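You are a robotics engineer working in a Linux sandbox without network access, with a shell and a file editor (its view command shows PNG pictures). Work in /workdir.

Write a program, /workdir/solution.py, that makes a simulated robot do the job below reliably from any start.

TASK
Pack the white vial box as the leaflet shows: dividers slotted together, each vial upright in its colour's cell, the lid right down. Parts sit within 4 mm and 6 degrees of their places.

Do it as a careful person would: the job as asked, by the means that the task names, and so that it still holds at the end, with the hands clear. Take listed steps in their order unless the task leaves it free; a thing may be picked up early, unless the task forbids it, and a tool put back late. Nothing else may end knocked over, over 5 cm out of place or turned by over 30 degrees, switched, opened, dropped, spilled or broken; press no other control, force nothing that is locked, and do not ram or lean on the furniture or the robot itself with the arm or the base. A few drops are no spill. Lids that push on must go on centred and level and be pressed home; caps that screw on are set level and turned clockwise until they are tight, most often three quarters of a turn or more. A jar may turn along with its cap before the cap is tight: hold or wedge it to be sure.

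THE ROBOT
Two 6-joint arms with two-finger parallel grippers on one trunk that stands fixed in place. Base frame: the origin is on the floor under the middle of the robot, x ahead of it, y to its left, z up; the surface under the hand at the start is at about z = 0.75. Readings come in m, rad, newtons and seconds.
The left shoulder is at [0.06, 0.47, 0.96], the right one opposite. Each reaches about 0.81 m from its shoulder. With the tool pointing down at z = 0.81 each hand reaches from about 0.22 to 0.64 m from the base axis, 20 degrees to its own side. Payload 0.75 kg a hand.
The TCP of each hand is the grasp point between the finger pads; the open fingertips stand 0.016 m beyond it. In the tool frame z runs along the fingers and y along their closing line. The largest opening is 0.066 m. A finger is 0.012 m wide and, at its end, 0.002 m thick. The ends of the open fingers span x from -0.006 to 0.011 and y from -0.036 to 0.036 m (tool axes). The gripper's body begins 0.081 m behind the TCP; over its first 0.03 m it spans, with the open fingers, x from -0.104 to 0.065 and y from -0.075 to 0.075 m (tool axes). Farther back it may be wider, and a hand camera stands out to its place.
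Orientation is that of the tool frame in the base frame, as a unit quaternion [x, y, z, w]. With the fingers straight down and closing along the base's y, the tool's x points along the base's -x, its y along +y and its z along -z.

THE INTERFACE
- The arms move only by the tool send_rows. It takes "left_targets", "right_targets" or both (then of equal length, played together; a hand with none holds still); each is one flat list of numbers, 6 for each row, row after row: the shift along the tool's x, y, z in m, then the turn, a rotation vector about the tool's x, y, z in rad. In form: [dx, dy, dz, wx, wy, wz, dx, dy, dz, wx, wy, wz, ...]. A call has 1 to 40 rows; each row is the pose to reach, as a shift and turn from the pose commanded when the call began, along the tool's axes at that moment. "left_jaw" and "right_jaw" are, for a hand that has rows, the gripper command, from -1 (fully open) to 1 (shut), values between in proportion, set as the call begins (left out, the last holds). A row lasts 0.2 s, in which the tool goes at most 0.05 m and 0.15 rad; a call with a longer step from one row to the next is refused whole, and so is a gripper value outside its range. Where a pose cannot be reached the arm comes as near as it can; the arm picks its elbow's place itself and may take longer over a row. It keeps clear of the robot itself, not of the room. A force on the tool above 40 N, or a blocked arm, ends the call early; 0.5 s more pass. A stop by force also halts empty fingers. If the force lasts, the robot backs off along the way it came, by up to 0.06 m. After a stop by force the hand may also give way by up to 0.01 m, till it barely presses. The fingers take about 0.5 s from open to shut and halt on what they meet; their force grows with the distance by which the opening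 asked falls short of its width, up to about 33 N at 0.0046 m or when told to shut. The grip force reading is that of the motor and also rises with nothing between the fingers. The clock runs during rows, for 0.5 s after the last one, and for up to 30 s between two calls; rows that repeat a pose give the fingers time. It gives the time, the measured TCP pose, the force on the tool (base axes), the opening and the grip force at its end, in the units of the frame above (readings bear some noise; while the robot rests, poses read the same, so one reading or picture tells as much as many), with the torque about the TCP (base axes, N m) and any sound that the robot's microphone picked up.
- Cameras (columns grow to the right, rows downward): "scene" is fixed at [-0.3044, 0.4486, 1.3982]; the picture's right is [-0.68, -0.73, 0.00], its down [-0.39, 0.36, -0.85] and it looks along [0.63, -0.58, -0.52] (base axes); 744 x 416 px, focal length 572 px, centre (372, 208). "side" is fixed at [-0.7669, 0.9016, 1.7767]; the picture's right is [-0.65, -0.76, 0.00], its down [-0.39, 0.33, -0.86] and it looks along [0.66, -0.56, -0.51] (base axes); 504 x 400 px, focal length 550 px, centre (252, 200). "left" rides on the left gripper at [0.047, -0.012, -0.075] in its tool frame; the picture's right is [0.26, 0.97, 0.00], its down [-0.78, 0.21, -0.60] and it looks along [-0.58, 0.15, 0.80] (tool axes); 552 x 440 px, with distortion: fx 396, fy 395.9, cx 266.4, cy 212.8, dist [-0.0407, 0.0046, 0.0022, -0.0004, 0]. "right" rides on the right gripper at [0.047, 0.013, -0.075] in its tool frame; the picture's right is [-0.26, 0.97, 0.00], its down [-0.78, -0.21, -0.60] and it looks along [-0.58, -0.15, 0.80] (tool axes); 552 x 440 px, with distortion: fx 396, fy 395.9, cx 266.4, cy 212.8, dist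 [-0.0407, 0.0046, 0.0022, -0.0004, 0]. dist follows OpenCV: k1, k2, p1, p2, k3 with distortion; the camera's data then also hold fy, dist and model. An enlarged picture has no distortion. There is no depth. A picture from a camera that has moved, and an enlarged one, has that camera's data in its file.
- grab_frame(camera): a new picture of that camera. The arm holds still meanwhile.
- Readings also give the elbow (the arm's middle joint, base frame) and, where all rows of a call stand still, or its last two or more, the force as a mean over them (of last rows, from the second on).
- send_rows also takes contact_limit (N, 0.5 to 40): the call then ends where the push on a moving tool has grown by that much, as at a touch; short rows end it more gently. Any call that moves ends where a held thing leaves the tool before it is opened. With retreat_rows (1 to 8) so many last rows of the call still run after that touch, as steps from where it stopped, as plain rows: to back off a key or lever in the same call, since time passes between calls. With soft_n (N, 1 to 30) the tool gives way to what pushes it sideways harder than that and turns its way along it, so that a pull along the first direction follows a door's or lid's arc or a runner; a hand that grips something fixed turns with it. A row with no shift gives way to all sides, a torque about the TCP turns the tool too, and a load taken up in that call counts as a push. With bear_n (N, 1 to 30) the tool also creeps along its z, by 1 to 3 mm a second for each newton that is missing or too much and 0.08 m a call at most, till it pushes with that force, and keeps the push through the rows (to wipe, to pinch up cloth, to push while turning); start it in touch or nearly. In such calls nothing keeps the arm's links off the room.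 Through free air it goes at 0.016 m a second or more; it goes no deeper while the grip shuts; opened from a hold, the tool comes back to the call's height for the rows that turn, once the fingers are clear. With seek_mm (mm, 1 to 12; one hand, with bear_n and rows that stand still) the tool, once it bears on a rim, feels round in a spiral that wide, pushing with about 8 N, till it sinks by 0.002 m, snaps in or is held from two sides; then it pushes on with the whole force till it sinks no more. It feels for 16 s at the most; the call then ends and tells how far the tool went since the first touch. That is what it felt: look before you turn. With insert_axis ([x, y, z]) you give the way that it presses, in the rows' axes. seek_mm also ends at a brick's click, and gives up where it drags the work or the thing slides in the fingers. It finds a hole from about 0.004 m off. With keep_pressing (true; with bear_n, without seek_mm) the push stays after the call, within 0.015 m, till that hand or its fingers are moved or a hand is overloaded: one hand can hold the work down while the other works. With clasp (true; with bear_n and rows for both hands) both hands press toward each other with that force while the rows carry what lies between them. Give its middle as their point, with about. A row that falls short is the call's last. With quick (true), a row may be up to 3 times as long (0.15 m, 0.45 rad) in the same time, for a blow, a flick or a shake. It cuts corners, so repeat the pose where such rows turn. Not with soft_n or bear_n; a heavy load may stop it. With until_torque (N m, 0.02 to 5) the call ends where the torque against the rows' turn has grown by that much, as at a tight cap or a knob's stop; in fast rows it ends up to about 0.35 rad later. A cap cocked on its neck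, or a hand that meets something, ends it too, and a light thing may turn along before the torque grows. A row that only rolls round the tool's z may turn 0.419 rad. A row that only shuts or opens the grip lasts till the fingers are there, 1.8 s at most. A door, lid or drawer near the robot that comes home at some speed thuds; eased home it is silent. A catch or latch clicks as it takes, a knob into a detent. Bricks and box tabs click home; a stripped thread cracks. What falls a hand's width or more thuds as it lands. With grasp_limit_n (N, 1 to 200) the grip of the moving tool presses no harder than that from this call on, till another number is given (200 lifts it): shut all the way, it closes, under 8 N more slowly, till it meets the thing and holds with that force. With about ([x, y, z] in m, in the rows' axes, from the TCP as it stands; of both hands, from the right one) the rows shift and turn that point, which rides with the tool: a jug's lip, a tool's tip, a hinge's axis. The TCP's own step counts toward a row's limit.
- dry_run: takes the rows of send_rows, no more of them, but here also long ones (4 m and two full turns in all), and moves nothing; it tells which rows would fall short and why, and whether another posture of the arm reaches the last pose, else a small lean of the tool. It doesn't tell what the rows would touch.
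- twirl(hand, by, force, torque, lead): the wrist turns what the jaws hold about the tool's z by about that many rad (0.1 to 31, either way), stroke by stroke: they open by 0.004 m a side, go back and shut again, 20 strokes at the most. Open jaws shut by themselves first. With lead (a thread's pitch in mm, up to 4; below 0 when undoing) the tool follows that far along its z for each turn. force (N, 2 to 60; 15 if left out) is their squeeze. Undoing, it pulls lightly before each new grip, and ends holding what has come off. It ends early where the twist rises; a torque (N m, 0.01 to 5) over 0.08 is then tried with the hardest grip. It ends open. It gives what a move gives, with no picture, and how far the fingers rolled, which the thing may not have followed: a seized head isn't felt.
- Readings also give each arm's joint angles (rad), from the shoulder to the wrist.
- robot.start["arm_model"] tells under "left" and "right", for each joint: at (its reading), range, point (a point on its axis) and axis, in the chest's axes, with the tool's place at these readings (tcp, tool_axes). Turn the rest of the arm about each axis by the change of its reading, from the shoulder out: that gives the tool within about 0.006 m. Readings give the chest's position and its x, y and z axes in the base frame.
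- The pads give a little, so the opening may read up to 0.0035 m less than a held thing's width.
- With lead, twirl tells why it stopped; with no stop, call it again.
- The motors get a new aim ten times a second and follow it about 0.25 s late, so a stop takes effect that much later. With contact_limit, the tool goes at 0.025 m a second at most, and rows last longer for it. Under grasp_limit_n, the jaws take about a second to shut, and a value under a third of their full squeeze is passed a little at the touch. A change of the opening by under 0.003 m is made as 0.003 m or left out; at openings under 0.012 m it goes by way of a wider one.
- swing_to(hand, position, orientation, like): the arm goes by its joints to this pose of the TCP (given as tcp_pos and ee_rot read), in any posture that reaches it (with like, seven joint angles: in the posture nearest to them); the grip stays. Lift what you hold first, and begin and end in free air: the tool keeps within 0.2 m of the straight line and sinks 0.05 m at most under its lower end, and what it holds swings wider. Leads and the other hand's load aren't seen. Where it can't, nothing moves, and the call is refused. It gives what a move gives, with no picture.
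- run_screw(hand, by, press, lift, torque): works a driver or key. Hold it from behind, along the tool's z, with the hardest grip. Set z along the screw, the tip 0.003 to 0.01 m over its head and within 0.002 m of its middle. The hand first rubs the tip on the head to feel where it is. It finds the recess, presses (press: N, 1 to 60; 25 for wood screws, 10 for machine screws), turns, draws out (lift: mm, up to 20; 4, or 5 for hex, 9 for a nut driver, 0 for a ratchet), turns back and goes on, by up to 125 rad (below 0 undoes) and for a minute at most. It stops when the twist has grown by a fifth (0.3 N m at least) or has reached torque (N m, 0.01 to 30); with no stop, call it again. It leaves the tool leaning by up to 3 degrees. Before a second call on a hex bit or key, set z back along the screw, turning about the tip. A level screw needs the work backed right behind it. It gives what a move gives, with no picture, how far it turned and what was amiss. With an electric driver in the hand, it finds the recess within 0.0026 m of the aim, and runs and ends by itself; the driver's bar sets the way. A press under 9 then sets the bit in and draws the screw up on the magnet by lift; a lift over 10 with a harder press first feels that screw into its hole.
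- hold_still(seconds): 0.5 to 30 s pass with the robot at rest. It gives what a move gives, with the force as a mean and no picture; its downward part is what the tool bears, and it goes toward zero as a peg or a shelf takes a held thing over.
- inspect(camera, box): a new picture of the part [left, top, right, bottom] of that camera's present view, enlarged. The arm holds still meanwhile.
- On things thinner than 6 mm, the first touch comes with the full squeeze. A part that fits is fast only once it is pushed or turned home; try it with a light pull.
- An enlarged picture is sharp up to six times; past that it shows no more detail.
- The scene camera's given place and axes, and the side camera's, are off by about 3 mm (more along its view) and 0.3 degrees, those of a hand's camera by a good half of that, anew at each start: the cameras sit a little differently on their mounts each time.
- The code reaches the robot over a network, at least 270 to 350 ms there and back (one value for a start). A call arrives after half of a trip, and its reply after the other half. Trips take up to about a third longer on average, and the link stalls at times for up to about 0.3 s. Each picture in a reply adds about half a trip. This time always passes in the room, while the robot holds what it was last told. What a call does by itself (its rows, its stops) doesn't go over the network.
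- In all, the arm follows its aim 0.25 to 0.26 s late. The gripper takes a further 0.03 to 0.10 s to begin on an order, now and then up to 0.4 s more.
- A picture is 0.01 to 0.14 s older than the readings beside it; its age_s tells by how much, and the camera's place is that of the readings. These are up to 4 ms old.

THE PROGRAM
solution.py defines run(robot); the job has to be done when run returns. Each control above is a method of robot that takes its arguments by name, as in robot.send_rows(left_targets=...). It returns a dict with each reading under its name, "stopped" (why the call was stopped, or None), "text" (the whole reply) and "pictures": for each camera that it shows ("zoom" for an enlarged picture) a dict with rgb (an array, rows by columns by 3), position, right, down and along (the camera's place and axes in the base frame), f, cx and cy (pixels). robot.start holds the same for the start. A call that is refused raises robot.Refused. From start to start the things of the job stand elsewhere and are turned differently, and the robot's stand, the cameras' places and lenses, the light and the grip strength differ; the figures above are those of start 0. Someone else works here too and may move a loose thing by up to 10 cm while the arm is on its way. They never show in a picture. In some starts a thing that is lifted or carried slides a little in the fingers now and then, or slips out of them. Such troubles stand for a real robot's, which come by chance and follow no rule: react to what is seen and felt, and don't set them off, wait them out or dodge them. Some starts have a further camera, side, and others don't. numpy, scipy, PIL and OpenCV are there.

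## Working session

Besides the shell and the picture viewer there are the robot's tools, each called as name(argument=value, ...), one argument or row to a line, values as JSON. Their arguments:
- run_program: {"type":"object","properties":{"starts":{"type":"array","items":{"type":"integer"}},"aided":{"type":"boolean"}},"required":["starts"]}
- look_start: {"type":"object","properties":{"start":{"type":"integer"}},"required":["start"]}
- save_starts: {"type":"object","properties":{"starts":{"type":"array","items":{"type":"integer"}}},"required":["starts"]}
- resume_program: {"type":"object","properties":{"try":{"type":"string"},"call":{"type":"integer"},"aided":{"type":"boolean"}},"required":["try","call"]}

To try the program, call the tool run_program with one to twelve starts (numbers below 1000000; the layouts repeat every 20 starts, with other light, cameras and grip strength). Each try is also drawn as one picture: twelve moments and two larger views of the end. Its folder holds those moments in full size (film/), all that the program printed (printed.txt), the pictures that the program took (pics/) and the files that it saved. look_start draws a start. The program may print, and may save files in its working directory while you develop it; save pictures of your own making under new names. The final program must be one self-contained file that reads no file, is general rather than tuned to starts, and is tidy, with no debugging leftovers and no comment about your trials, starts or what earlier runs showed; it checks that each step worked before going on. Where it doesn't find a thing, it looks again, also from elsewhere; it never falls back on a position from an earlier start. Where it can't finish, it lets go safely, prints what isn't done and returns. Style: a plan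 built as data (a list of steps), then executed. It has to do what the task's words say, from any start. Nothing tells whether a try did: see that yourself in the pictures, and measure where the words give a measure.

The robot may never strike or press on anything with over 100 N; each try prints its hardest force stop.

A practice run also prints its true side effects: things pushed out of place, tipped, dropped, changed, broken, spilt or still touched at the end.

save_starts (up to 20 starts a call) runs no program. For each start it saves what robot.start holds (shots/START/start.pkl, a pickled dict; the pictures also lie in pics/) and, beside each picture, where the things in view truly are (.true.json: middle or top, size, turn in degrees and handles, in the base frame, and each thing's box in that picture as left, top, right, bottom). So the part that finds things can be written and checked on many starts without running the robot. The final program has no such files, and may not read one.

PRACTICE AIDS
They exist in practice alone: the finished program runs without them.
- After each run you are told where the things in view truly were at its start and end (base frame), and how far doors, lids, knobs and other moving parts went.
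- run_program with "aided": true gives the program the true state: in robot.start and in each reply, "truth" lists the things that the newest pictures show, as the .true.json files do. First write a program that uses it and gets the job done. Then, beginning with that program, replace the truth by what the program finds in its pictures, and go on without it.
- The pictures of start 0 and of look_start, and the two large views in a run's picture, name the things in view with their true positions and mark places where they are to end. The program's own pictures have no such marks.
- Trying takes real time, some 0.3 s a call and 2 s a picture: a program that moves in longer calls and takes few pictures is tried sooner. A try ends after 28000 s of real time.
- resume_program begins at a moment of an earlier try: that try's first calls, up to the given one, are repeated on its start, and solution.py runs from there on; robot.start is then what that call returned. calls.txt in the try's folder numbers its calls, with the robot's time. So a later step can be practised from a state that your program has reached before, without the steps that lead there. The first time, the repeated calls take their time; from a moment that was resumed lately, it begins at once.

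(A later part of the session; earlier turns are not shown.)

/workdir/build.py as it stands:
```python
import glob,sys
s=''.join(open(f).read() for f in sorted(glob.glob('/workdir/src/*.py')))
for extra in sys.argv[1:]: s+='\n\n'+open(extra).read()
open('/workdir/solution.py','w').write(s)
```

```bash
cd /workdir && ls && awk 'length>120' src/*.py | head && wc -l src/*.py
```

```text
base.py
boxposes.pkl
build.py
cal1.pkl
cal1.py
cal2.py
cal3.py
dbg.py
dev.py
ed.py
geo2.py
geo3.py
geo_box.py
geofit.py
kin.py
lay.py
mock.py
mont.py
ob.py
par.sh
pics
plan_view.py
rep.py
runs
shots
solution.py
src
st.py
start0
t.py
t1.py
t2.py
t3.py
t4.py
t5.py
t6.py
t7.py
t8.py
t9.py
v
x1.py
x2.py
x3.py
x4.py
x5.py
x6.py
x7.py
   90 src/10_geometry.py
  237 src/20_shapes.py
  222 src/30_vision.py
  167 src/35_finding.py
  264 src/40_arm.py
   61 src/45_calibration.py
  266 src/50_bench.py
  293 src/60_handling.py
  276 src/65_steps.py
   46 src/70_plan.py
 1922 total
```

```bash
cd /workdir && cp -r src v/src_1545 && python3 build.py dbg.py && (time python3 mock.py 5 6 11 19) 2>&1 | tail -40
```

```text
5 0s 18 box [ 0. -3.]  FAIL long divider: the box is not where it was {} 
6 1s 30 box [ -9. -13.] r0 FAIL long divider: the box is not where it was {} 
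11 1s 32 box [-170.  -42.] r24 FAIL long divider: the box is not where it was {} 
19 0s 18 box [ 0. -3.]  FAIL long divider: the box is not where it was {} 

real	0m2.996s
user	0m3.098s
sys	0m0.072s
```

```bash
cd /workdir && cat mock.py && cat src/65_steps.py
```

```text
# ideal robot, no vision: checks planning on the 20 layouts. usage: mock.py [-v] layouts
from rep import *
import time
G['Arm'].SAG=np.zeros(6); G['Arm'].FRICTION=np.zeros(6)
G['Arm'].find_mount=lambda s,g:g
V='-v' in sys.argv
_gl=G['Arm'].glide
G['Arm'].glide=lambda s,g,p,slack=None:_gl(s,g,p)
class Mock:
    Refused=RuntimeError
    def __init__(s,i): s.start=pickle.load(open(f'/workdir/shots/{i}/start.pkl','rb')); s.calls=0; s.worst={}; s.notes=[]
    def reply(s,side,p,gap):
        a=getattr(s.P,side); q=a.refine(p,a.joints) if not hasattr(s,'q') else s.q
        if hasattr(s,'q'): del s.q
        assert q is not None; s.calls+=1
        return {'stopped':None,'text':'',side+'_ft_force':(0,0,0),side+'_finger_gap':gap,side+'_tcp_pos':p[:3,3],side+'_ee_rot':Rotation.from_matrix(p[:3,:3]).as_quat(),side+'_joint angles':np.insert(q,2,0)}
    def swing_to(s,hand,position,orientation,like):
        s.q=np.array(like)[Arm.MOTORS]; return s.reply(hand,pose(position,Rotation.from_quat(orientation).as_matrix()),getattr(s.P,hand).gap)
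    def send_rows(s,**k):
        side='left' if 'left_targets' in k else 'right'; a=getattr(s.P,side); rows=np.reshape(k[side+'_targets'],(-1,6)); gap=a.gap; q=a.joints
        if side+'_jaw' in k:
            gap=(1-k[side+'_jaw'])/2*.066
            if gap==0 and 'grasp_limit_n' in k: gap=GRIPS[s.target.shape].width*MM
        h=hand_shape(round(gap,4)); others=[(b,b.outline()) for b in s.P.things() if not s.P.carrier(b)]
        for r in rows:
            p=a.aim@from_step(r); q=a.refine(p,q)
            low=apply(p,h.vertices)[:,2].min()-TABLE
            if low<3*MM: s.notes.append(f'table {low*1000:.0f}')
            for b,o in others:
                d=h.distance(apply(inv(p),o))/MM
                if d<0.5 and b is not s.target: s.worst[(s.step,str(b))]=min(d,s.worst.get((s.step,str(b)),9))
        s.q=q; return s.reply(side,a.aim@from_step(rows[-1]),gap)
def good(*b,**k): pass
G['fit']=good
def setup(i):
    r=Mock(i); P=r.P=Packer(r); T=truth(i)
    P.box,P.stand,P.holder,P.lid=(Body(sh,T[n]) for sh,n in ((BOX,'box'),(STAND,'stand'),(HOLDER,'holder'),(LID,'lid')))
    P.dividers=[Body(LONG if h>20 else SHORT,shift(x*MM,y*MM,.005),P.holder) for x,y,h in HOLDER.SEATS]
    P.vials=[Body(VIAL,shift(*c[:2],c[2]-.039),colour=n) if c[2]>.78 else Body(LYING,shift(*c[:2],.75)@turn(z=8*DEG),colour=n) for n,c in T['vials']]
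    for a in P.arms: a.swing(a.joints); P.withdraw(a) if a is P.left else 0
    P.observe=P.sight_vial=P.fit_load=P.picture=good; P.circle=lambda *a:[0]; P.lid.hits=P.lid.samples=np.ones(3)*99
    r.target=None; g=P.grasp
    def grasp(arm,body,tools=None):
        r.target=body; g(arm,body,tools); r.log.append(f'{arm.side[0]}{lean(arm.place@DOWN)/DEG:.0f}')
        if V: print('   grasp',arm.side,body,(body.world()[:3,3]*1000).round(),'lean',round(lean(arm.place@DOWN)/DEG),'q',arm.joints)
    br=P.bring
    def bring(arm,*a):
        x=br(arm,*a); c=P.in_sight(arm,arm.place,P.box).min()
        if c<20: r.log.append(f'(see {c})')
        return x
    P.bring=bring
    li0=P.look_inside
    def li(arm,cards):
        class Done(Exception): pass
        def look(*a): raise Done
        arm.look=look
        try: li0(arm,cards)
        except Done: pass
        r.log.append(f'eye {((inv(P.box.place)@arm.place@arm.mount)[:3,3]*1000).round()} lean {lean(arm.place@DOWN)/DEG:.0f} {[int(P.in_sight(arm,arm.place,c)[0]) for c in P.dividers[1:]]} box {P.in_sight(arm,arm.place,P.box)}')
    P.swing=lambda *a:0
    P.look_inside=li
    P.grasp=grasp; return r,P
if __name__=='__main__':
  for i in [int(a) for a in sys.argv[1:] if a!='-v']:
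    r,P=setup(i); t=time.time(); out=[]; b0=P.box.place.copy()
    for name,action,args in make_plan()[5:]:
        r.step=name; r.log=[]
        if V: print(name)
        try: action(P,*args)
        except Trouble as e: out.append(f'FAIL {name}: {e}'); break
        out.append('>'.join(r.log))
    print(i,f'{time.time()-t:.0f}s',r.calls,'box',((P.box.place-b0)[:2,3]*1000).round(),' '.join(out),{k:round(v,1) for k,v in r.worst.items()},set(r.notes) or '',flush=True)


# ---------------------------------------------------------------- the steps of the job

PITCH = 27 * MM        # between the box's cells
CELLS = np.array([((column - 1.5) * PITCH, row * PITCH, BOX.FLOOR * MM) for column in range(4) for row in (0.5, -0.5)])
EASY_REACH = 0.535     # from the shoulder; within it the hand can be steered finely at any height over the box


class Packer(Handler):

    def recover(self):
        self.free_hands()
        self.find_astray()
        if self.vials:
            self.draw_box_near()
            covered = not self.carrier(self.lid) and clearance(self.lid.middle(), self.box) < 10 * MM
            if all(card.parent is self.box for card in self.dividers) and not covered:
                self.square_dividers()

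    # the box

    def way_for_box(self):
        """The shortest free shift along the table that brings all the cells within the right arm's easy reach."""
        def stretch(way):
            return np.linalg.norm((apply(box.world(), CELLS) + way - self.right.shoulder)[:, :2], axis=1).max()

        box = self.box
        if stretch(0) < EASY_REACH:
            return np.zeros(3)
        rim = box.outline()[::4]
        others = [body for body in self.on(None) if body is not box]
        least = [min(clearance(rim, body).min() - 2 * MM, 18 * MM) for body in others]
        ways = [np.array([x, y, 0]) / 100 for x in range(-22, 6) for y in range(-22, 6)]
        ways.sort(key=lambda way: np.linalg.norm(way) + 10 * max(stretch(way) - EASY_REACH + 12 * MM, 0))
        return next(way for way in ways if way[0] >= min(self.work_area()[0] + 0.01 - rim[:, 0].min(), 0) and all(
            clearance(rim + way * np.linspace(0, 1, 12)[:, None, None], body).min() >= room
            for body, room in zip(others, least)))

    def draw_box_near(self):
        box, arm = self.box, self.carrier(self.box)
        if arm is None:
            if np.linalg.norm(self.way_for_box()) < 12 * MM:
                return
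            arm = self.right
            self.put_aside(arm)
            self.grasp(arm, box)
        place = shift(*self.way_for_box()) @ levelled(box.world())
        arm.move(*(shift(z=5 * MM) @ goal @ inv(box.place) for goal in (levelled(box.world()), place)), pace=0.008)
        arm.move(shift(z=-2 * MM) @ place @ inv(box.place), pace=0.002)
        self.release(arm)
        self.sight_box(arm)

    def occupant(self, shape, seat):
        return next((body for body in self.on(self.box) if body.shape is shape
                     and np.linalg.norm((body.place - seat)[:2, 3]) < 8 * MM), None)

    def over(self, body):
        """A pose from which the right hand's camera sees the box and a thing in it."""
        goals = [shift(*body.middle()[:2], OVERHEAD + 0.04) @ way @ DOWN @ shift(0.01) for way in ANY_TURNS]
        return min(goals, key=lambda goal: self.right.effort(goal) + self.blindness(self.right, goal))

    def check_seat(self, body, seat):
        """A thing that is not in its seat counts as loose again."""
        if np.linalg.norm((body.place - seat)[:3, 3]) > 3.5 * MM or lean(body.place) > 5 * DEG:
            body.attach(None)
            raise Trouble(f"{body} is not right in its place")
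        body.place = seat @ turn(z=heading(inv(seat) @ body.place))

    # the dividers

    def set_divider(self, shape, seat):
        arm, card = self.right, self.occupant(shape, seat)
        if card is None:
            if not self.load(arm):
                cards = [card for card in self.dividers if card.shape is shape and card.parent is not self.box]
                self.pick(arm, min(cards, key=lambda card: (card.parent is self.holder, self.easiest(arm, card)[0])))
            card, turned = self.load(arm), self.bring(arm, seat, HALF_TURNS, NO_TURN)
            self.enter(arm, card, turned)
            self.release(arm, self.box)
            card.place = turned
        self.travel(arm, self.over(card), arm.OPEN)
        self.observe(arm, card, {self.box: spread(2.5, 1, 0.3, 2), card: spread(0.7, 2, 1.5, 1.5)}, self.on(self.box))
        self.check_seat(card, seat)

    def enter(self, arm, card, seat):
        """Dips one corner into the box, slides it to the wall, levels the card and lowers it."""
        half, held, frame = card.shape.half, inv(card.place), self.box.place @ seat
        inward = frame[:3, 0] @ unit((arm.shoulder - frame[:3, 3]) * (1, 1, 0))
        end, slope, rim = np.copysign(1, inward), 0.5 - 0.15 * abs(inward), (BOX.TOP - BOX.FLOOR) * MM
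        corner, foot = apply(card.place, (end * half, 0, 0)), card.place[:3, 3]

        def dipped(depth):
            return (frame @ shift(end * (half - 1.8 * MM + slope * depth), 0, rim - depth)
                    @ turn(y=end * 4 * MM / half) @ shift(-end * half) @ held)

        arm.settle(dipped(-3 * MM), corner, 1 * MM, end * frame[:3, 0])
        if self.descend(arm, [dipped(11 * MM)], corner) > 3.5 * MM:
            raise Trouble("the divider came down on the rim")
        pushed = apply(inv(frame), card.world()[:3, 3])[0]
        self.box.place = shift(*frame[:3, 0] * pushed) @ self.box.place
        arm.move(self.box.place @ seat @ shift(z=42 * MM) @ held, pace=0.003)
        fit([self.picture(arm, [self.box])], {self.box: spread(2, 0.3, 0.1, 2)}, self.on(self.box), [card])
        if evidence(self.box) < 0.25:
            self.miss(self.box)
        stages = [self.box.place @ seat @ shift(z=height * MM) @ held for height in (33, 27, 19, 10, 1)]
        arm.move(stages[0], pace=0.003)
        short = self.descend(arm, stages[1:], foot)
        if short > 2.5 * MM:
            raise Trouble(f"the divider sticks {short / MM:.0f} mm above its place")

    def look_inside(self, arm, cards):
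        """A picture down into the box along the short dividers, to which the box and its vials are fitted."""
        def cost(goal):
            effort = arm.effort(goal)
            return effort + sum(50 / (self.in_sight(arm, goal, card)[0] + 3) for card in cards if effort < np.inf)

        box, inside = self.box, self.on(self.box)
        from_camera = DOWN @ shift(*-arm.mount[:3, 3])
        goals = [shift(*apply(box.place, (0, y * MM, 0.22))) @ way @ turn(y=pitch * DEG) @ from_camera
                 for y in range(-90, 91, 30) for way in ANY_TURNS for pitch in (0, 20)]
        self.travel(arm, min(goals, key=cost), arm.OPEN)
        view, box.place = arm.look(box.corners()), levelled(box.place)
        fit([view], {box: spread(2, 0.3, 0.1, 2)}, hiding=inside)
        if evidence(box) < 0.3:
            self.miss(box)
        for vial in (body for body in inside if body.shape is VIAL):
            fit([view], {vial: spread(1.3, 0.5, 0.5)}, hiding=[box, *inside], tries=16)
        return view

    def swing(self, view, card):
        """Fits a short divider by its top edge, and tells how far it has turned in its slot."""
        square = shift(round(card.place[0, 3] / PITCH) * PITCH, 0, BOX.FLOOR * MM) @ turn(z=np.pi / 2)
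        guesses = [Body(CREST, square @ turn(z=yaw * DEG), self.box) for yaw in range(-12, 13, 4)]
        for guess in guesses:
            fit([view], {guess: spread((0, 1), yaw=2)}, hiding={self.box, *self.on(self.box)} - {card}, tries=16)
        best = max(guesses, key=lambda guess: guess.hits.sum())
        if evidence(best) < 0.15:
            raise Trouble("a short divider does not show in its place")
        card.place = best.place
        return heading(inv(square) @ card.place)

    def square_dividers(self):
        """Turns back the short dividers that have swung, each by a vial that it has pushed aside or else by itself."""
        arm, cards = self.right, [card for card in self.dividers if card.shape is SHORT]
        self.put_aside(arm)
        for _ in range(5):
            view = self.look_inside(arm, cards)
            swing, card = max(((self.swing(view, card), card) for card in cards), key=lambda item: abs(item[0]))
            if abs(swing) < 4.5 * DEG:
                return
            corners = [np.array([-np.sign(swing), 1, 0]) * side for side in (1, -1)]
            pushed = [(self.occupant(VIAL, shift(*corner * PITCH / 2) @ card.place), corner) for corner in corners]
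            body, corner = next(((vial, corner) for vial, corner in pushed if vial), (card, 0))
            self.grasp(arm, body)
            yaw = heading(inv(self.box.place) @ body.world()) - swing * (body is card)
            place = shift(*card.place[:3, 3] + np.array([12.7, 13.5, 0]) * MM * corner) @ turn(z=yaw)
            goal = self.box.place @ shift(z=1 * MM) @ place @ inv(body.place)
            arm.move(goal, pace=0.002)
            self.release(arm, self.box)
        raise Trouble("a short divider stays askew")

    # the vials

    def pack_vial(self, colour, seat):
        arm, vial = self.right, self.occupant(VIAL, seat)
        if vial is None:
            vial = self.fetch_vial(colour)
            offsets = [shift(x * MM, y * MM) for x, y in ((0, 0), (15, 15), (15, -15), (-15, 15), (-15, -15))]
            turned = self.bring(arm, seat, DIAGONALS, offsets)
            goal, foot = self.box.place @ turned @ inv(vial.place), vial.place[:3, 3]
            arm.settle(shift(z=80 * MM) @ goal, foot)
            short = self.descend(arm, [shift(z=height * MM) @ goal for height in (68, 57, 44, 30, 15, 2)], foot)
            if short > 3.5 * MM:
                raise Trouble(f"the vial sticks {short / MM:.0f} mm above its place")
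            self.release(arm, self.box)
            vial.place = turned
        self.travel(arm, self.over(vial), arm.OPEN)
        self.sight_box(arm)
        self.sight_vial(arm, vial)
        self.check_seat(vial, seat)

    def fetch_vial(self, colour):
        """Gets a vial upright into the right hand, if need be by way of the table and the left hand."""
        for relays in range(5):
            vial = self.load(self.right) or self.load(self.left) or self.take_vial(colour, 0.9 + 2 * relays)
            arm = self.carrier(vial)
            if vial.shape is LYING:
                self.turn_upright(arm, vial)
            if arm is self.right and lean(vial.place @ DOWN) < 9 * DEG:
                return vial
            self.put_within_reach(arm)
        raise Trouble(f"the right hand cannot get an upright hold on a {colour} vial")

    def take_vial(self, colour, detour):
        """Picks up the easiest loose vial, first one astray in the box; the left hand's way counts as a detour."""
        def cost(arm, vial):
            in_box = clearance(vial.middle(), self.box) == 0
            return self.easiest(arm, vial)[0] + detour * (arm is self.left) - 20 * in_box

        options = [(arm, vial) for arm in self.arms for vial in self.on(None) if vial.colour == colour]
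        if not options:
            raise Trouble(f"there is no {colour} vial left")
        arm, vial = min(options, key=lambda option: cost(*option))
        self.pick(arm, vial)
        return vial

    def turn_upright(self, arm, vial):
        """Lays a lying vial down with its cap toward the shoulder and takes it aslant, so that a roll stands it up."""
        def spots():
            points = self.free_points(0.03)[0][::2]
            for point in points[np.argsort(np.linalg.norm(points - vial.middle(), axis=1))]:
                facing = shift(*point) @ turn(z=np.arctan2(*(arm.shoulder - point)[1::-1]))
                for spot in (facing @ turn(z=yaw * DEG) for yaw in (15, -15, 35, -35)):
                    if self.has_room(LYING, spot):
                        yield -sum(self.easiest(arm, vial, spot, tools=tools)[0] for tools in (None, [ASLANT])), spot

        if lean(vial.place @ DOWN) < 35 * DEG:
            spot = best_of(spots(), -np.inf, -0.9)
            if spot is None:
                raise Trouble("there is no room to stand the vial up")
            self.put(arm, spot)
            self.pick(arm, vial, [ASLANT])
        vial.shape, vial.place = VIAL, vial.place @ LYING.foot
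        arm.move(shift(z=0.06) @ arm.place)

    # the lid

    def close_box(self, seat):
        arm = self.right
        if not self.occupant(LID, seat):
            self.fetch_lid(arm, seat)
            offsets = [shift(*way[:2, 0] * aside * MM, up * MM)
                       for way in ANY_TURNS for aside in (80, 105, 130) for up in (0, 45)]
            turned = self.bring(arm, seat, HALF_TURNS, offsets)
            goal, foot = self.box.place @ turned @ inv(self.lid.place), self.lid.place[:3, 3]
            arm.move(shift(z=75 * MM) @ goal)
            arm.settle(shift(z=50 * MM) @ goal, foot)
            short = self.descend(arm, [shift(z=height * MM) @ goal for height in (38, 27, 15, 7, 1)], foot)
            if short > 17 * MM:
                raise Trouble(f"the lid sticks {short / MM:.0f} mm above its place")
            self.release(arm, self.box)
        self.press_lid(arm, seat)
        for view in self.circle(arm, self.box, 3, []):
            fit([view], {self.box: spread(2.5, 1, 0.3, 2), self.lid: spread(0.7, 3, 1.5, 0.7)})
            if evidence(self.lid) > 0.4:
                return self.check_seat(self.lid, seat)
        self.miss(self.lid)

    def fetch_lid(self, arm, seat):
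        """Gets the lid into the hand; if that can only take it leaning, by way of a nearer place."""
        for _ in range(2):
            if not self.load(arm):
                self.pick(arm, self.lid)
            effort = self.easiest(arm, self.lid, self.box.place @ seat)[0]
            if lean(self.lid.place @ DOWN) < 18 * DEG and effort < np.inf:
                return
            self.put_within_reach(arm)
        raise Trouble("the lid cannot be brought to the box")

    def press_lid(self, arm, seat):
        """Presses the middle of the lid with the shut fingers, and feels how high it stays."""
        turned = seat @ turn(z=heading(inv(seat) @ self.lid.place))
        goal = self.box.place @ turned @ self.easiest(arm, self.lid, tools=[pinch(0, LID.TOP)])[1] @ pinch(0, LID.TOP)
        high = max(self.lid.place[2, 3] - seat[2, 3], 0)
        self.travel(arm, shift(z=high + 30 * MM) @ goal, 0)
        arm.move(shift(z=high + 8 * MM) @ goal, pace=0.006)
        stages = [shift(z=height) @ goal for height in np.arange(-8 * MM, high + 3 * MM, 7 * MM)[::-1]]
        self.lid.place = shift(z=max(self.descend(arm, stages, TIPS) - 8 * MM, 0)) @ turned
        arm.move(shift(z=20 * MM) @ arm.place, pace=0.01)

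    def clear_away(self):
        """Puts down what the hands hold, and takes them out of the way."""
        for arm in self.arms:
            self.put_aside(arm)
            self.withdraw(arm)
```

```bash
cd /workdir && cat src/50_bench.py src/70_plan.py
```

```text
# ---------------------------------------------------------------- what stands where

SURVEY = (("left", 0.34, 0, 18), ("right", -0.06, -20, 12), ("right", -0.2, 10, 15), ("right", -0.34, 0, 18),
          ("right", -0.45, 20, 15), ("left", 0.06, 20, 16), ("left", 0.15, -20, 12), ("left", 0.24, 0, 15))


def best_of(candidates, least, enough):
    """The best of some scored candidates; the search ends at one that is good enough."""
    best = None
    for score, candidate in candidates:
        if score > least:
            least, best = score, candidate
        if least > enough:
            break
    return best


def clearance(points, body):
    """How far points lie beside a body."""
    local = apply(inv(levelled(body.world())), points)[..., :2]
    return np.linalg.norm(np.maximum(np.abs(local) - body.shape.span[1, :2], 0), axis=-1)


class Bench:
    """The arms, the things on the bench as they were last seen, and the ways of finding them."""

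    def __init__(self, robot):
        self.left, self.right = self.arms = Arm(robot, "left"), Arm(robot, "right")
        self.calibration = Calibration(self.arms)
        self.box = self.stand = self.holder = self.lid = None
        self.dividers, self.vials, self.astray = [], [], []
        self.views, self.surveys = [], 0

    def things(self):
        return [body for body in (self.box, self.stand, self.holder, self.lid, *self.dividers, *self.vials) if body]

    def around(self, body):
        return [other for other in self.things() if np.linalg.norm(other.middle() - body.middle()) < 0.2]

    def on(self, parent):
        return [body for body in self.things() if body.parent is parent]

    def load(self, arm):
        return next(iter(self.on(arm.hand)), None)

    def carrier(self, body):
        return next((arm for arm in self.arms if body.parent is arm.hand), None)

    # getting about

    def other(self, arm):
        return self.right if arm is self.left else self.left

    def rise(self, arm):
        """Straight up until the hand and its load pass over everything."""
        lowest = min(apply(body.world(), body.shape.vertices)[:, 2].min() for body in (arm.hand, *self.on(arm.hand)))
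        if lowest < OVERHEAD - 6 * MM:
            arm.move(shift(z=OVERHEAD - lowest) @ arm.place, pace=0.02)

    def travel(self, arm, goal, gap=None):
        self.withdraw(self.other(arm))
        self.cross(arm, goal, gap)

    def cross(self, arm, goal, gap=None):
        self.rise(arm)
        if not arm.synced:
            arm.swing(arm.joints + arm.offset)
        arm.move(goal, gap=gap)

    def withdraw(self, arm):
        """Takes a hand out of the middle, to its own side."""
        side = np.sign(arm.shoulder[1])
        if arm.place[1, 3] * side < 0.3:
            goals = [shift(0.3, 0.34 * side, CRUISE) @ turn(z=yaw * DEG) @ DOWN for yaw in range(0, 360, 15)]
            self.cross(arm, min(goals, key=arm.effort), None if self.load(arm) else arm.OPEN)

    def view_from(self, arm, joints, points=None, margin=30):
        """A picture from a posture, or None where the hand is full or cannot get there."""
        if joints is None or self.load(arm):
            return None
        if arm.forward(joints)[0][1, 3] * np.sign(arm.shoulder[1]) < 0.3:
            self.withdraw(self.other(arm))
        self.rise(arm)
        try:
            arm.swing(joints)
        except Trouble:
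            return None
        if arm.gap < arm.OPEN - 3 * MM:
            arm.grip(arm.OPEN)
        return arm.look(points, margin)

    def survey(self):
        """Pictures of the whole bench; each further survey takes them from other places."""
        views, near, aside = [], self.surveys % 3, self.surveys % 2
        self.surveys += 1
        for side, y, yaw, pitch in SURVEY:
            arm = getattr(self, side)
            goal = (shift(0.25 + 0.045 * near, y + 0.05 * np.sign(y) * aside, 1.12 - 0.025 * near)
                    @ turn(z=yaw * (1 - 2 * aside) * DEG) @ turn(y=(pitch - 4 * near) * DEG) @ DOWN)
            views.append(self.view_from(arm, arm.solve(goal)))
        return [view for view in views if view]

    def circle(self, arm, body, count, taken, zoom=True):
        """Pictures of a body from postures that differ as much as they can."""
        postures = arm.vantages(body.middle())
        for _ in range(min(count, len(postures))):
            taken.append(max(postures, key=lambda joints: min(
                np.linalg.norm((joints - other) * (1, 1, 1, 1, 1, 0.4)) for other in taken or [arm.joints])))
            view = self.view_from(arm, taken[-1], body.corners() if zoom else None, 40)
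            if view:
                yield view

    def views_about(self, body):
        arm = min(self.arms, key=lambda arm: (bool(self.load(arm)), np.linalg.norm(arm.shoulder - body.middle())))
        return list(self.circle(arm, body, 3, [], zoom=False))

    def search(self, find, last=None):
        """Tries the pictures at hand, then new ones of the last known place, then a new survey."""
        if self.views and find(self, [view.arm.rebase(view) for view in self.views]):
            return
        if last is not None and find(self, self.views_about(last)):
            return
        self.views = self.survey()
        if not find(self, self.views):
            raise Trouble(f"{last or 'it'} does not show in the pictures")

    def miss(self, body, how="is not where it was"):
        self.astray.append(body)
        raise Trouble(f"{body} {how}")

    def find_astray(self):
        """Looks for the things that have been moved or have got out of the fingers."""
        finders = {BOX: Bench.find_box, LID: Bench.find_lid, VIAL: Bench.find_vials, LYING: Bench.find_vials}
        while self.astray:
            body, self.views = self.astray[0], []
            if body.shape in (VIAL, LYING):
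                self.vials = [vial for vial in self.vials if vial.parent and vial is not body]
                self.views = self.views_about(body) + self.survey()
                self.follow(self.stand, self.views)
            self.search(finders.get(body.shape, Bench.find_holder), body)
            self.astray.remove(body)

    # finding

    def calibrate(self, arm, landmarks):
        """Whether the landmarks, each with a number of views, were seen well enough to calibrate the arm."""
        taken, before = [], dict(self.calibration.sightings)
        for landmark, count in landmarks:
            for view in self.circle(arm, landmark, count, taken):
                self.calibration.add(view, landmark)
        self.calibration.polish()
        if self.calibration.count(arm, landmarks[0][0]) >= landmarks[0][1] - 1:
            return True
        self.calibration.sightings = before
        self.calibration.solve()
        return False

    def calibrate_right(self, views):
        """Finds the box, and calibrates the right arm on it."""
        views = sorted(views, key=lambda view: view.arm is not self.right)
        box = best_of(((evidence(body) + 0.3 * min(1, sum(label_showing([view], body, side) for side in (1, -1))), body)
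                       for view in views for body in matches(BOX, view, spread(4, 10, 3, 3), 2)), 0.52, 0.72)
        if box is None or not self.calibrate(self.right, [(box, 4)]):
            return False
        views = [view.arm.rebase(view) for view in (*self.calibration.sightings, *views) if view.arm is self.right]
        if label_showing(views, box, 1) > label_showing(views, box, -1):
            self.calibration.turn_round(box)
        self.box = box
        return True

    def calibrate_left(self, views):
        """Finds the stand, and calibrates the left arm on it and on the box."""
        stand = best_of(((evidence(body) + 0.08 * count, body) for view in views if view.arm is self.left
                         for body, count in stands(view)), 0.75, np.inf)
        if stand is None or not self.calibrate(self.left, [(stand, 3), (self.box, 1)]):
            return False
        self.stand = stand
        return True

    def follow(self, body, views):
        """Finds the box or the stand again, turned by less than a quarter turn."""
        def candidates():
            outlines = (guess for view in views for guess in rectangles(view, body.shape, 2))
            for guess in itertools.chain([levelled(body.world())], outlines):
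                moved = Body(body.shape, guess @ turn(z=np.pi * (np.cos(heading(guess) - heading(body.world())) < 0)))
                inside = [Body(part.shape, part.place, moved) for part in self.on(body)]
                fit(views, {moved: spread(3, 0.5, 0.2, 2)}, inside, tries=24)
                yield evidence(moved, *inside), moved
        found = best_of(candidates(), 0.48, 0.6)
        if found:
            body.place = found.place
        return found

    def find_box(self, views):
        return self.follow(self.box, views)

    def find_holder(self, views):
        def candidates():
            for view in sorted(views, key=lambda view: abs(view.world()[1, 3] + 0.3)):
                for guess, flip in itertools.product(rectangles(view, HOLDER, 2), (0, np.pi)):
                    holder = Body(HOLDER, guess @ turn(z=flip))
                    cards = [Body(LONG if half > 20 else SHORT, shift(x * MM, y * MM, HOLDER.TOP * MM), holder)
                             for x, y, half in HOLDER.SEATS]
                    fit(views, {holder: spread(3, 0.5, 0.2, 2)}, cards, tries=16)
                    yield evidence(holder, *sorted(cards, key=evidence)[taken:]), (holder, cards)
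        taken = sum(card.parent is not self.holder for card in self.dividers)
        found = best_of(candidates(), 0.47, 0.55)
        if found and self.holder:
            self.holder.place, seats = found[0].place, sorted(found[1], key=evidence, reverse=True)
            for card in self.on(self.holder) + [card for card in self.dividers if self.carrier(card)]:
                seat = seats.pop([seat.shape for seat in seats].index(card.shape))
                card.home = self.holder, seat.place
                card.place = card.place if self.carrier(card) else seat.place
        elif found:
            self.holder, self.dividers = found
        return found

    def find_lid(self, views):
        def guesses():
            for height in (BOX.SHOULDER, BOX.SHOULDER + 10, BOX.TOP) if self.lid else ():
                yield self.box.place @ shift(z=height * MM)
            for view in sorted(views, key=lambda view: abs(view.world()[1, 3] + 0.3)):
                yield from (guess @ shift(z=4 * MM) for guess in rectangles(view, LID, 3)
                            if clearance(guess[:3, 3], self.box) > 20 * MM)

        def candidates():
            for lid in (Body(LID, guess) for guess in guesses()):
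                fit(views, {lid: spread(3, 3, 4, 2)}, tries=24)
                yield evidence(lid) + 0.3 * print_showing(views, lid), lid
        found = best_of(candidates(), 0.55, 0.8)
        self.lid = found or self.lid
        return found

    def find_vials(self, views):
        """Adds the vials that are not known yet, and tells whether there are two of each colour now."""
        def level(point):
            return TABLE + sum(top * MM for body, top in tops if clearance(point, body) == 0)

        def lying(colour):
            for view, height in itertools.product(views, (TABLE, *(TABLE + top * MM for _, top in tops))):
                for vial in (Body(LYING, place, colour=name) for name, place in lying_vials(view, height)
                             if name == colour and level(place[:3, 3]) == height):
                    others = self.around(vial)
                    if not any(hidden(vial.middle()[None], view.world()[:3, 3], body, 3 * MM)[0] for body in others):
                        fit([view], {vial: LYING_DOUBT}, hiding=others, tries=24)
                        yield evidence(vial), vial

        def wanting(unsure=()):
            colours = [vial.colour for vial in self.vials if vial not in unsure]
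            return [colour for colour in HUES if colours.count(colour) < 2]

        tops = ((self.box, BOX.TOP - 1.5), (self.stand, STAND.TOP))
        sightings, seen_once = [cap for view in views for cap in caps(view)], []
        for colour, point in sightings:
            if all(np.linalg.norm(vial.middle()[:2] - point[:2]) > 16 * MM for vial in self.vials):
                floor = TABLE + STAND.FLOOR * MM * (level(point) > TABLE)
                self.vials.append(Body(VIAL, shift(*point[:2], floor), colour=colour))
                if sum(np.linalg.norm(other - point) < 16 * MM for _, other in sightings) == 1:
                    seen_once.append(self.vials[-1])
        for colour in [*HUES] * 2:
            if colour in wanting(seen_once):
                self.vials += filter(None, [best_of(lying(colour), 0.3, 0.5)])
        self.vials = [vial for vial in self.vials if vial not in seen_once or vial.colour in wanting(seen_once)]
        return not wanting()


# ---------------------------------------------------------------- the plan

ATTEMPTS = 8


def make_plan():
    """Each step is a name, the packer's method for it and that method's arguments."""
    plan = [(f"find the {name}", Packer.search, (find,)) for name, find in (
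        ("box", Packer.calibrate_right), ("vial stand", Packer.calibrate_left), ("dividers", Packer.find_holder),
        ("lid", Packer.find_lid), ("vials", Packer.find_vials))]
    plan += [("draw the box near", Packer.draw_box_near, ()),
             ("long divider", Packer.set_divider, (LONG, shift(z=BOX.FLOOR * MM)))]
    plan += [(f"short divider {k + 1}", Packer.set_divider, (SHORT, shift(x, 0, BOX.FLOOR * MM) @ turn(z=np.pi / 2)))
             for k, x in enumerate((0, -PITCH, PITCH))]
    plan += [(f"{colour} vial {k + 1}", Packer.pack_vial, (colour, shift(*CELLS[2 * column + k])))
             for column, colour in enumerate(HUES) for k in range(2)]
    return plan + [("dividers square", Packer.square_dividers, ()),
                   ("lid", Packer.close_box, (shift(z=BOX.SHOULDER * MM),)), ("hands clear", Packer.clear_away, ())]


def carry_out(packer, name, action, arguments):
    """Tries a step until it has worked, putting things in order after each failure."""
    for attempt in range(ATTEMPTS):
        for arm in packer.arms:
            arm.whim = 0.3 * max(attempt - 1, 0)
        try:
            if attempt:
                packer.recover()
            action(packer, *arguments)
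            return True
        except Trouble as trouble:
            print(f"{name}: {trouble}")
    return False


def run(robot):
    packer, plan = Packer(robot), make_plan()
    for done, step in enumerate(plan):
        if not carry_out(packer, *step):
            packer.astray.clear()
            carry_out(packer, *plan[-1])
            print("Not done:", ", ".join(name for name, _, _ in plan[done:]))
            return
    print("The box is packed.")
```

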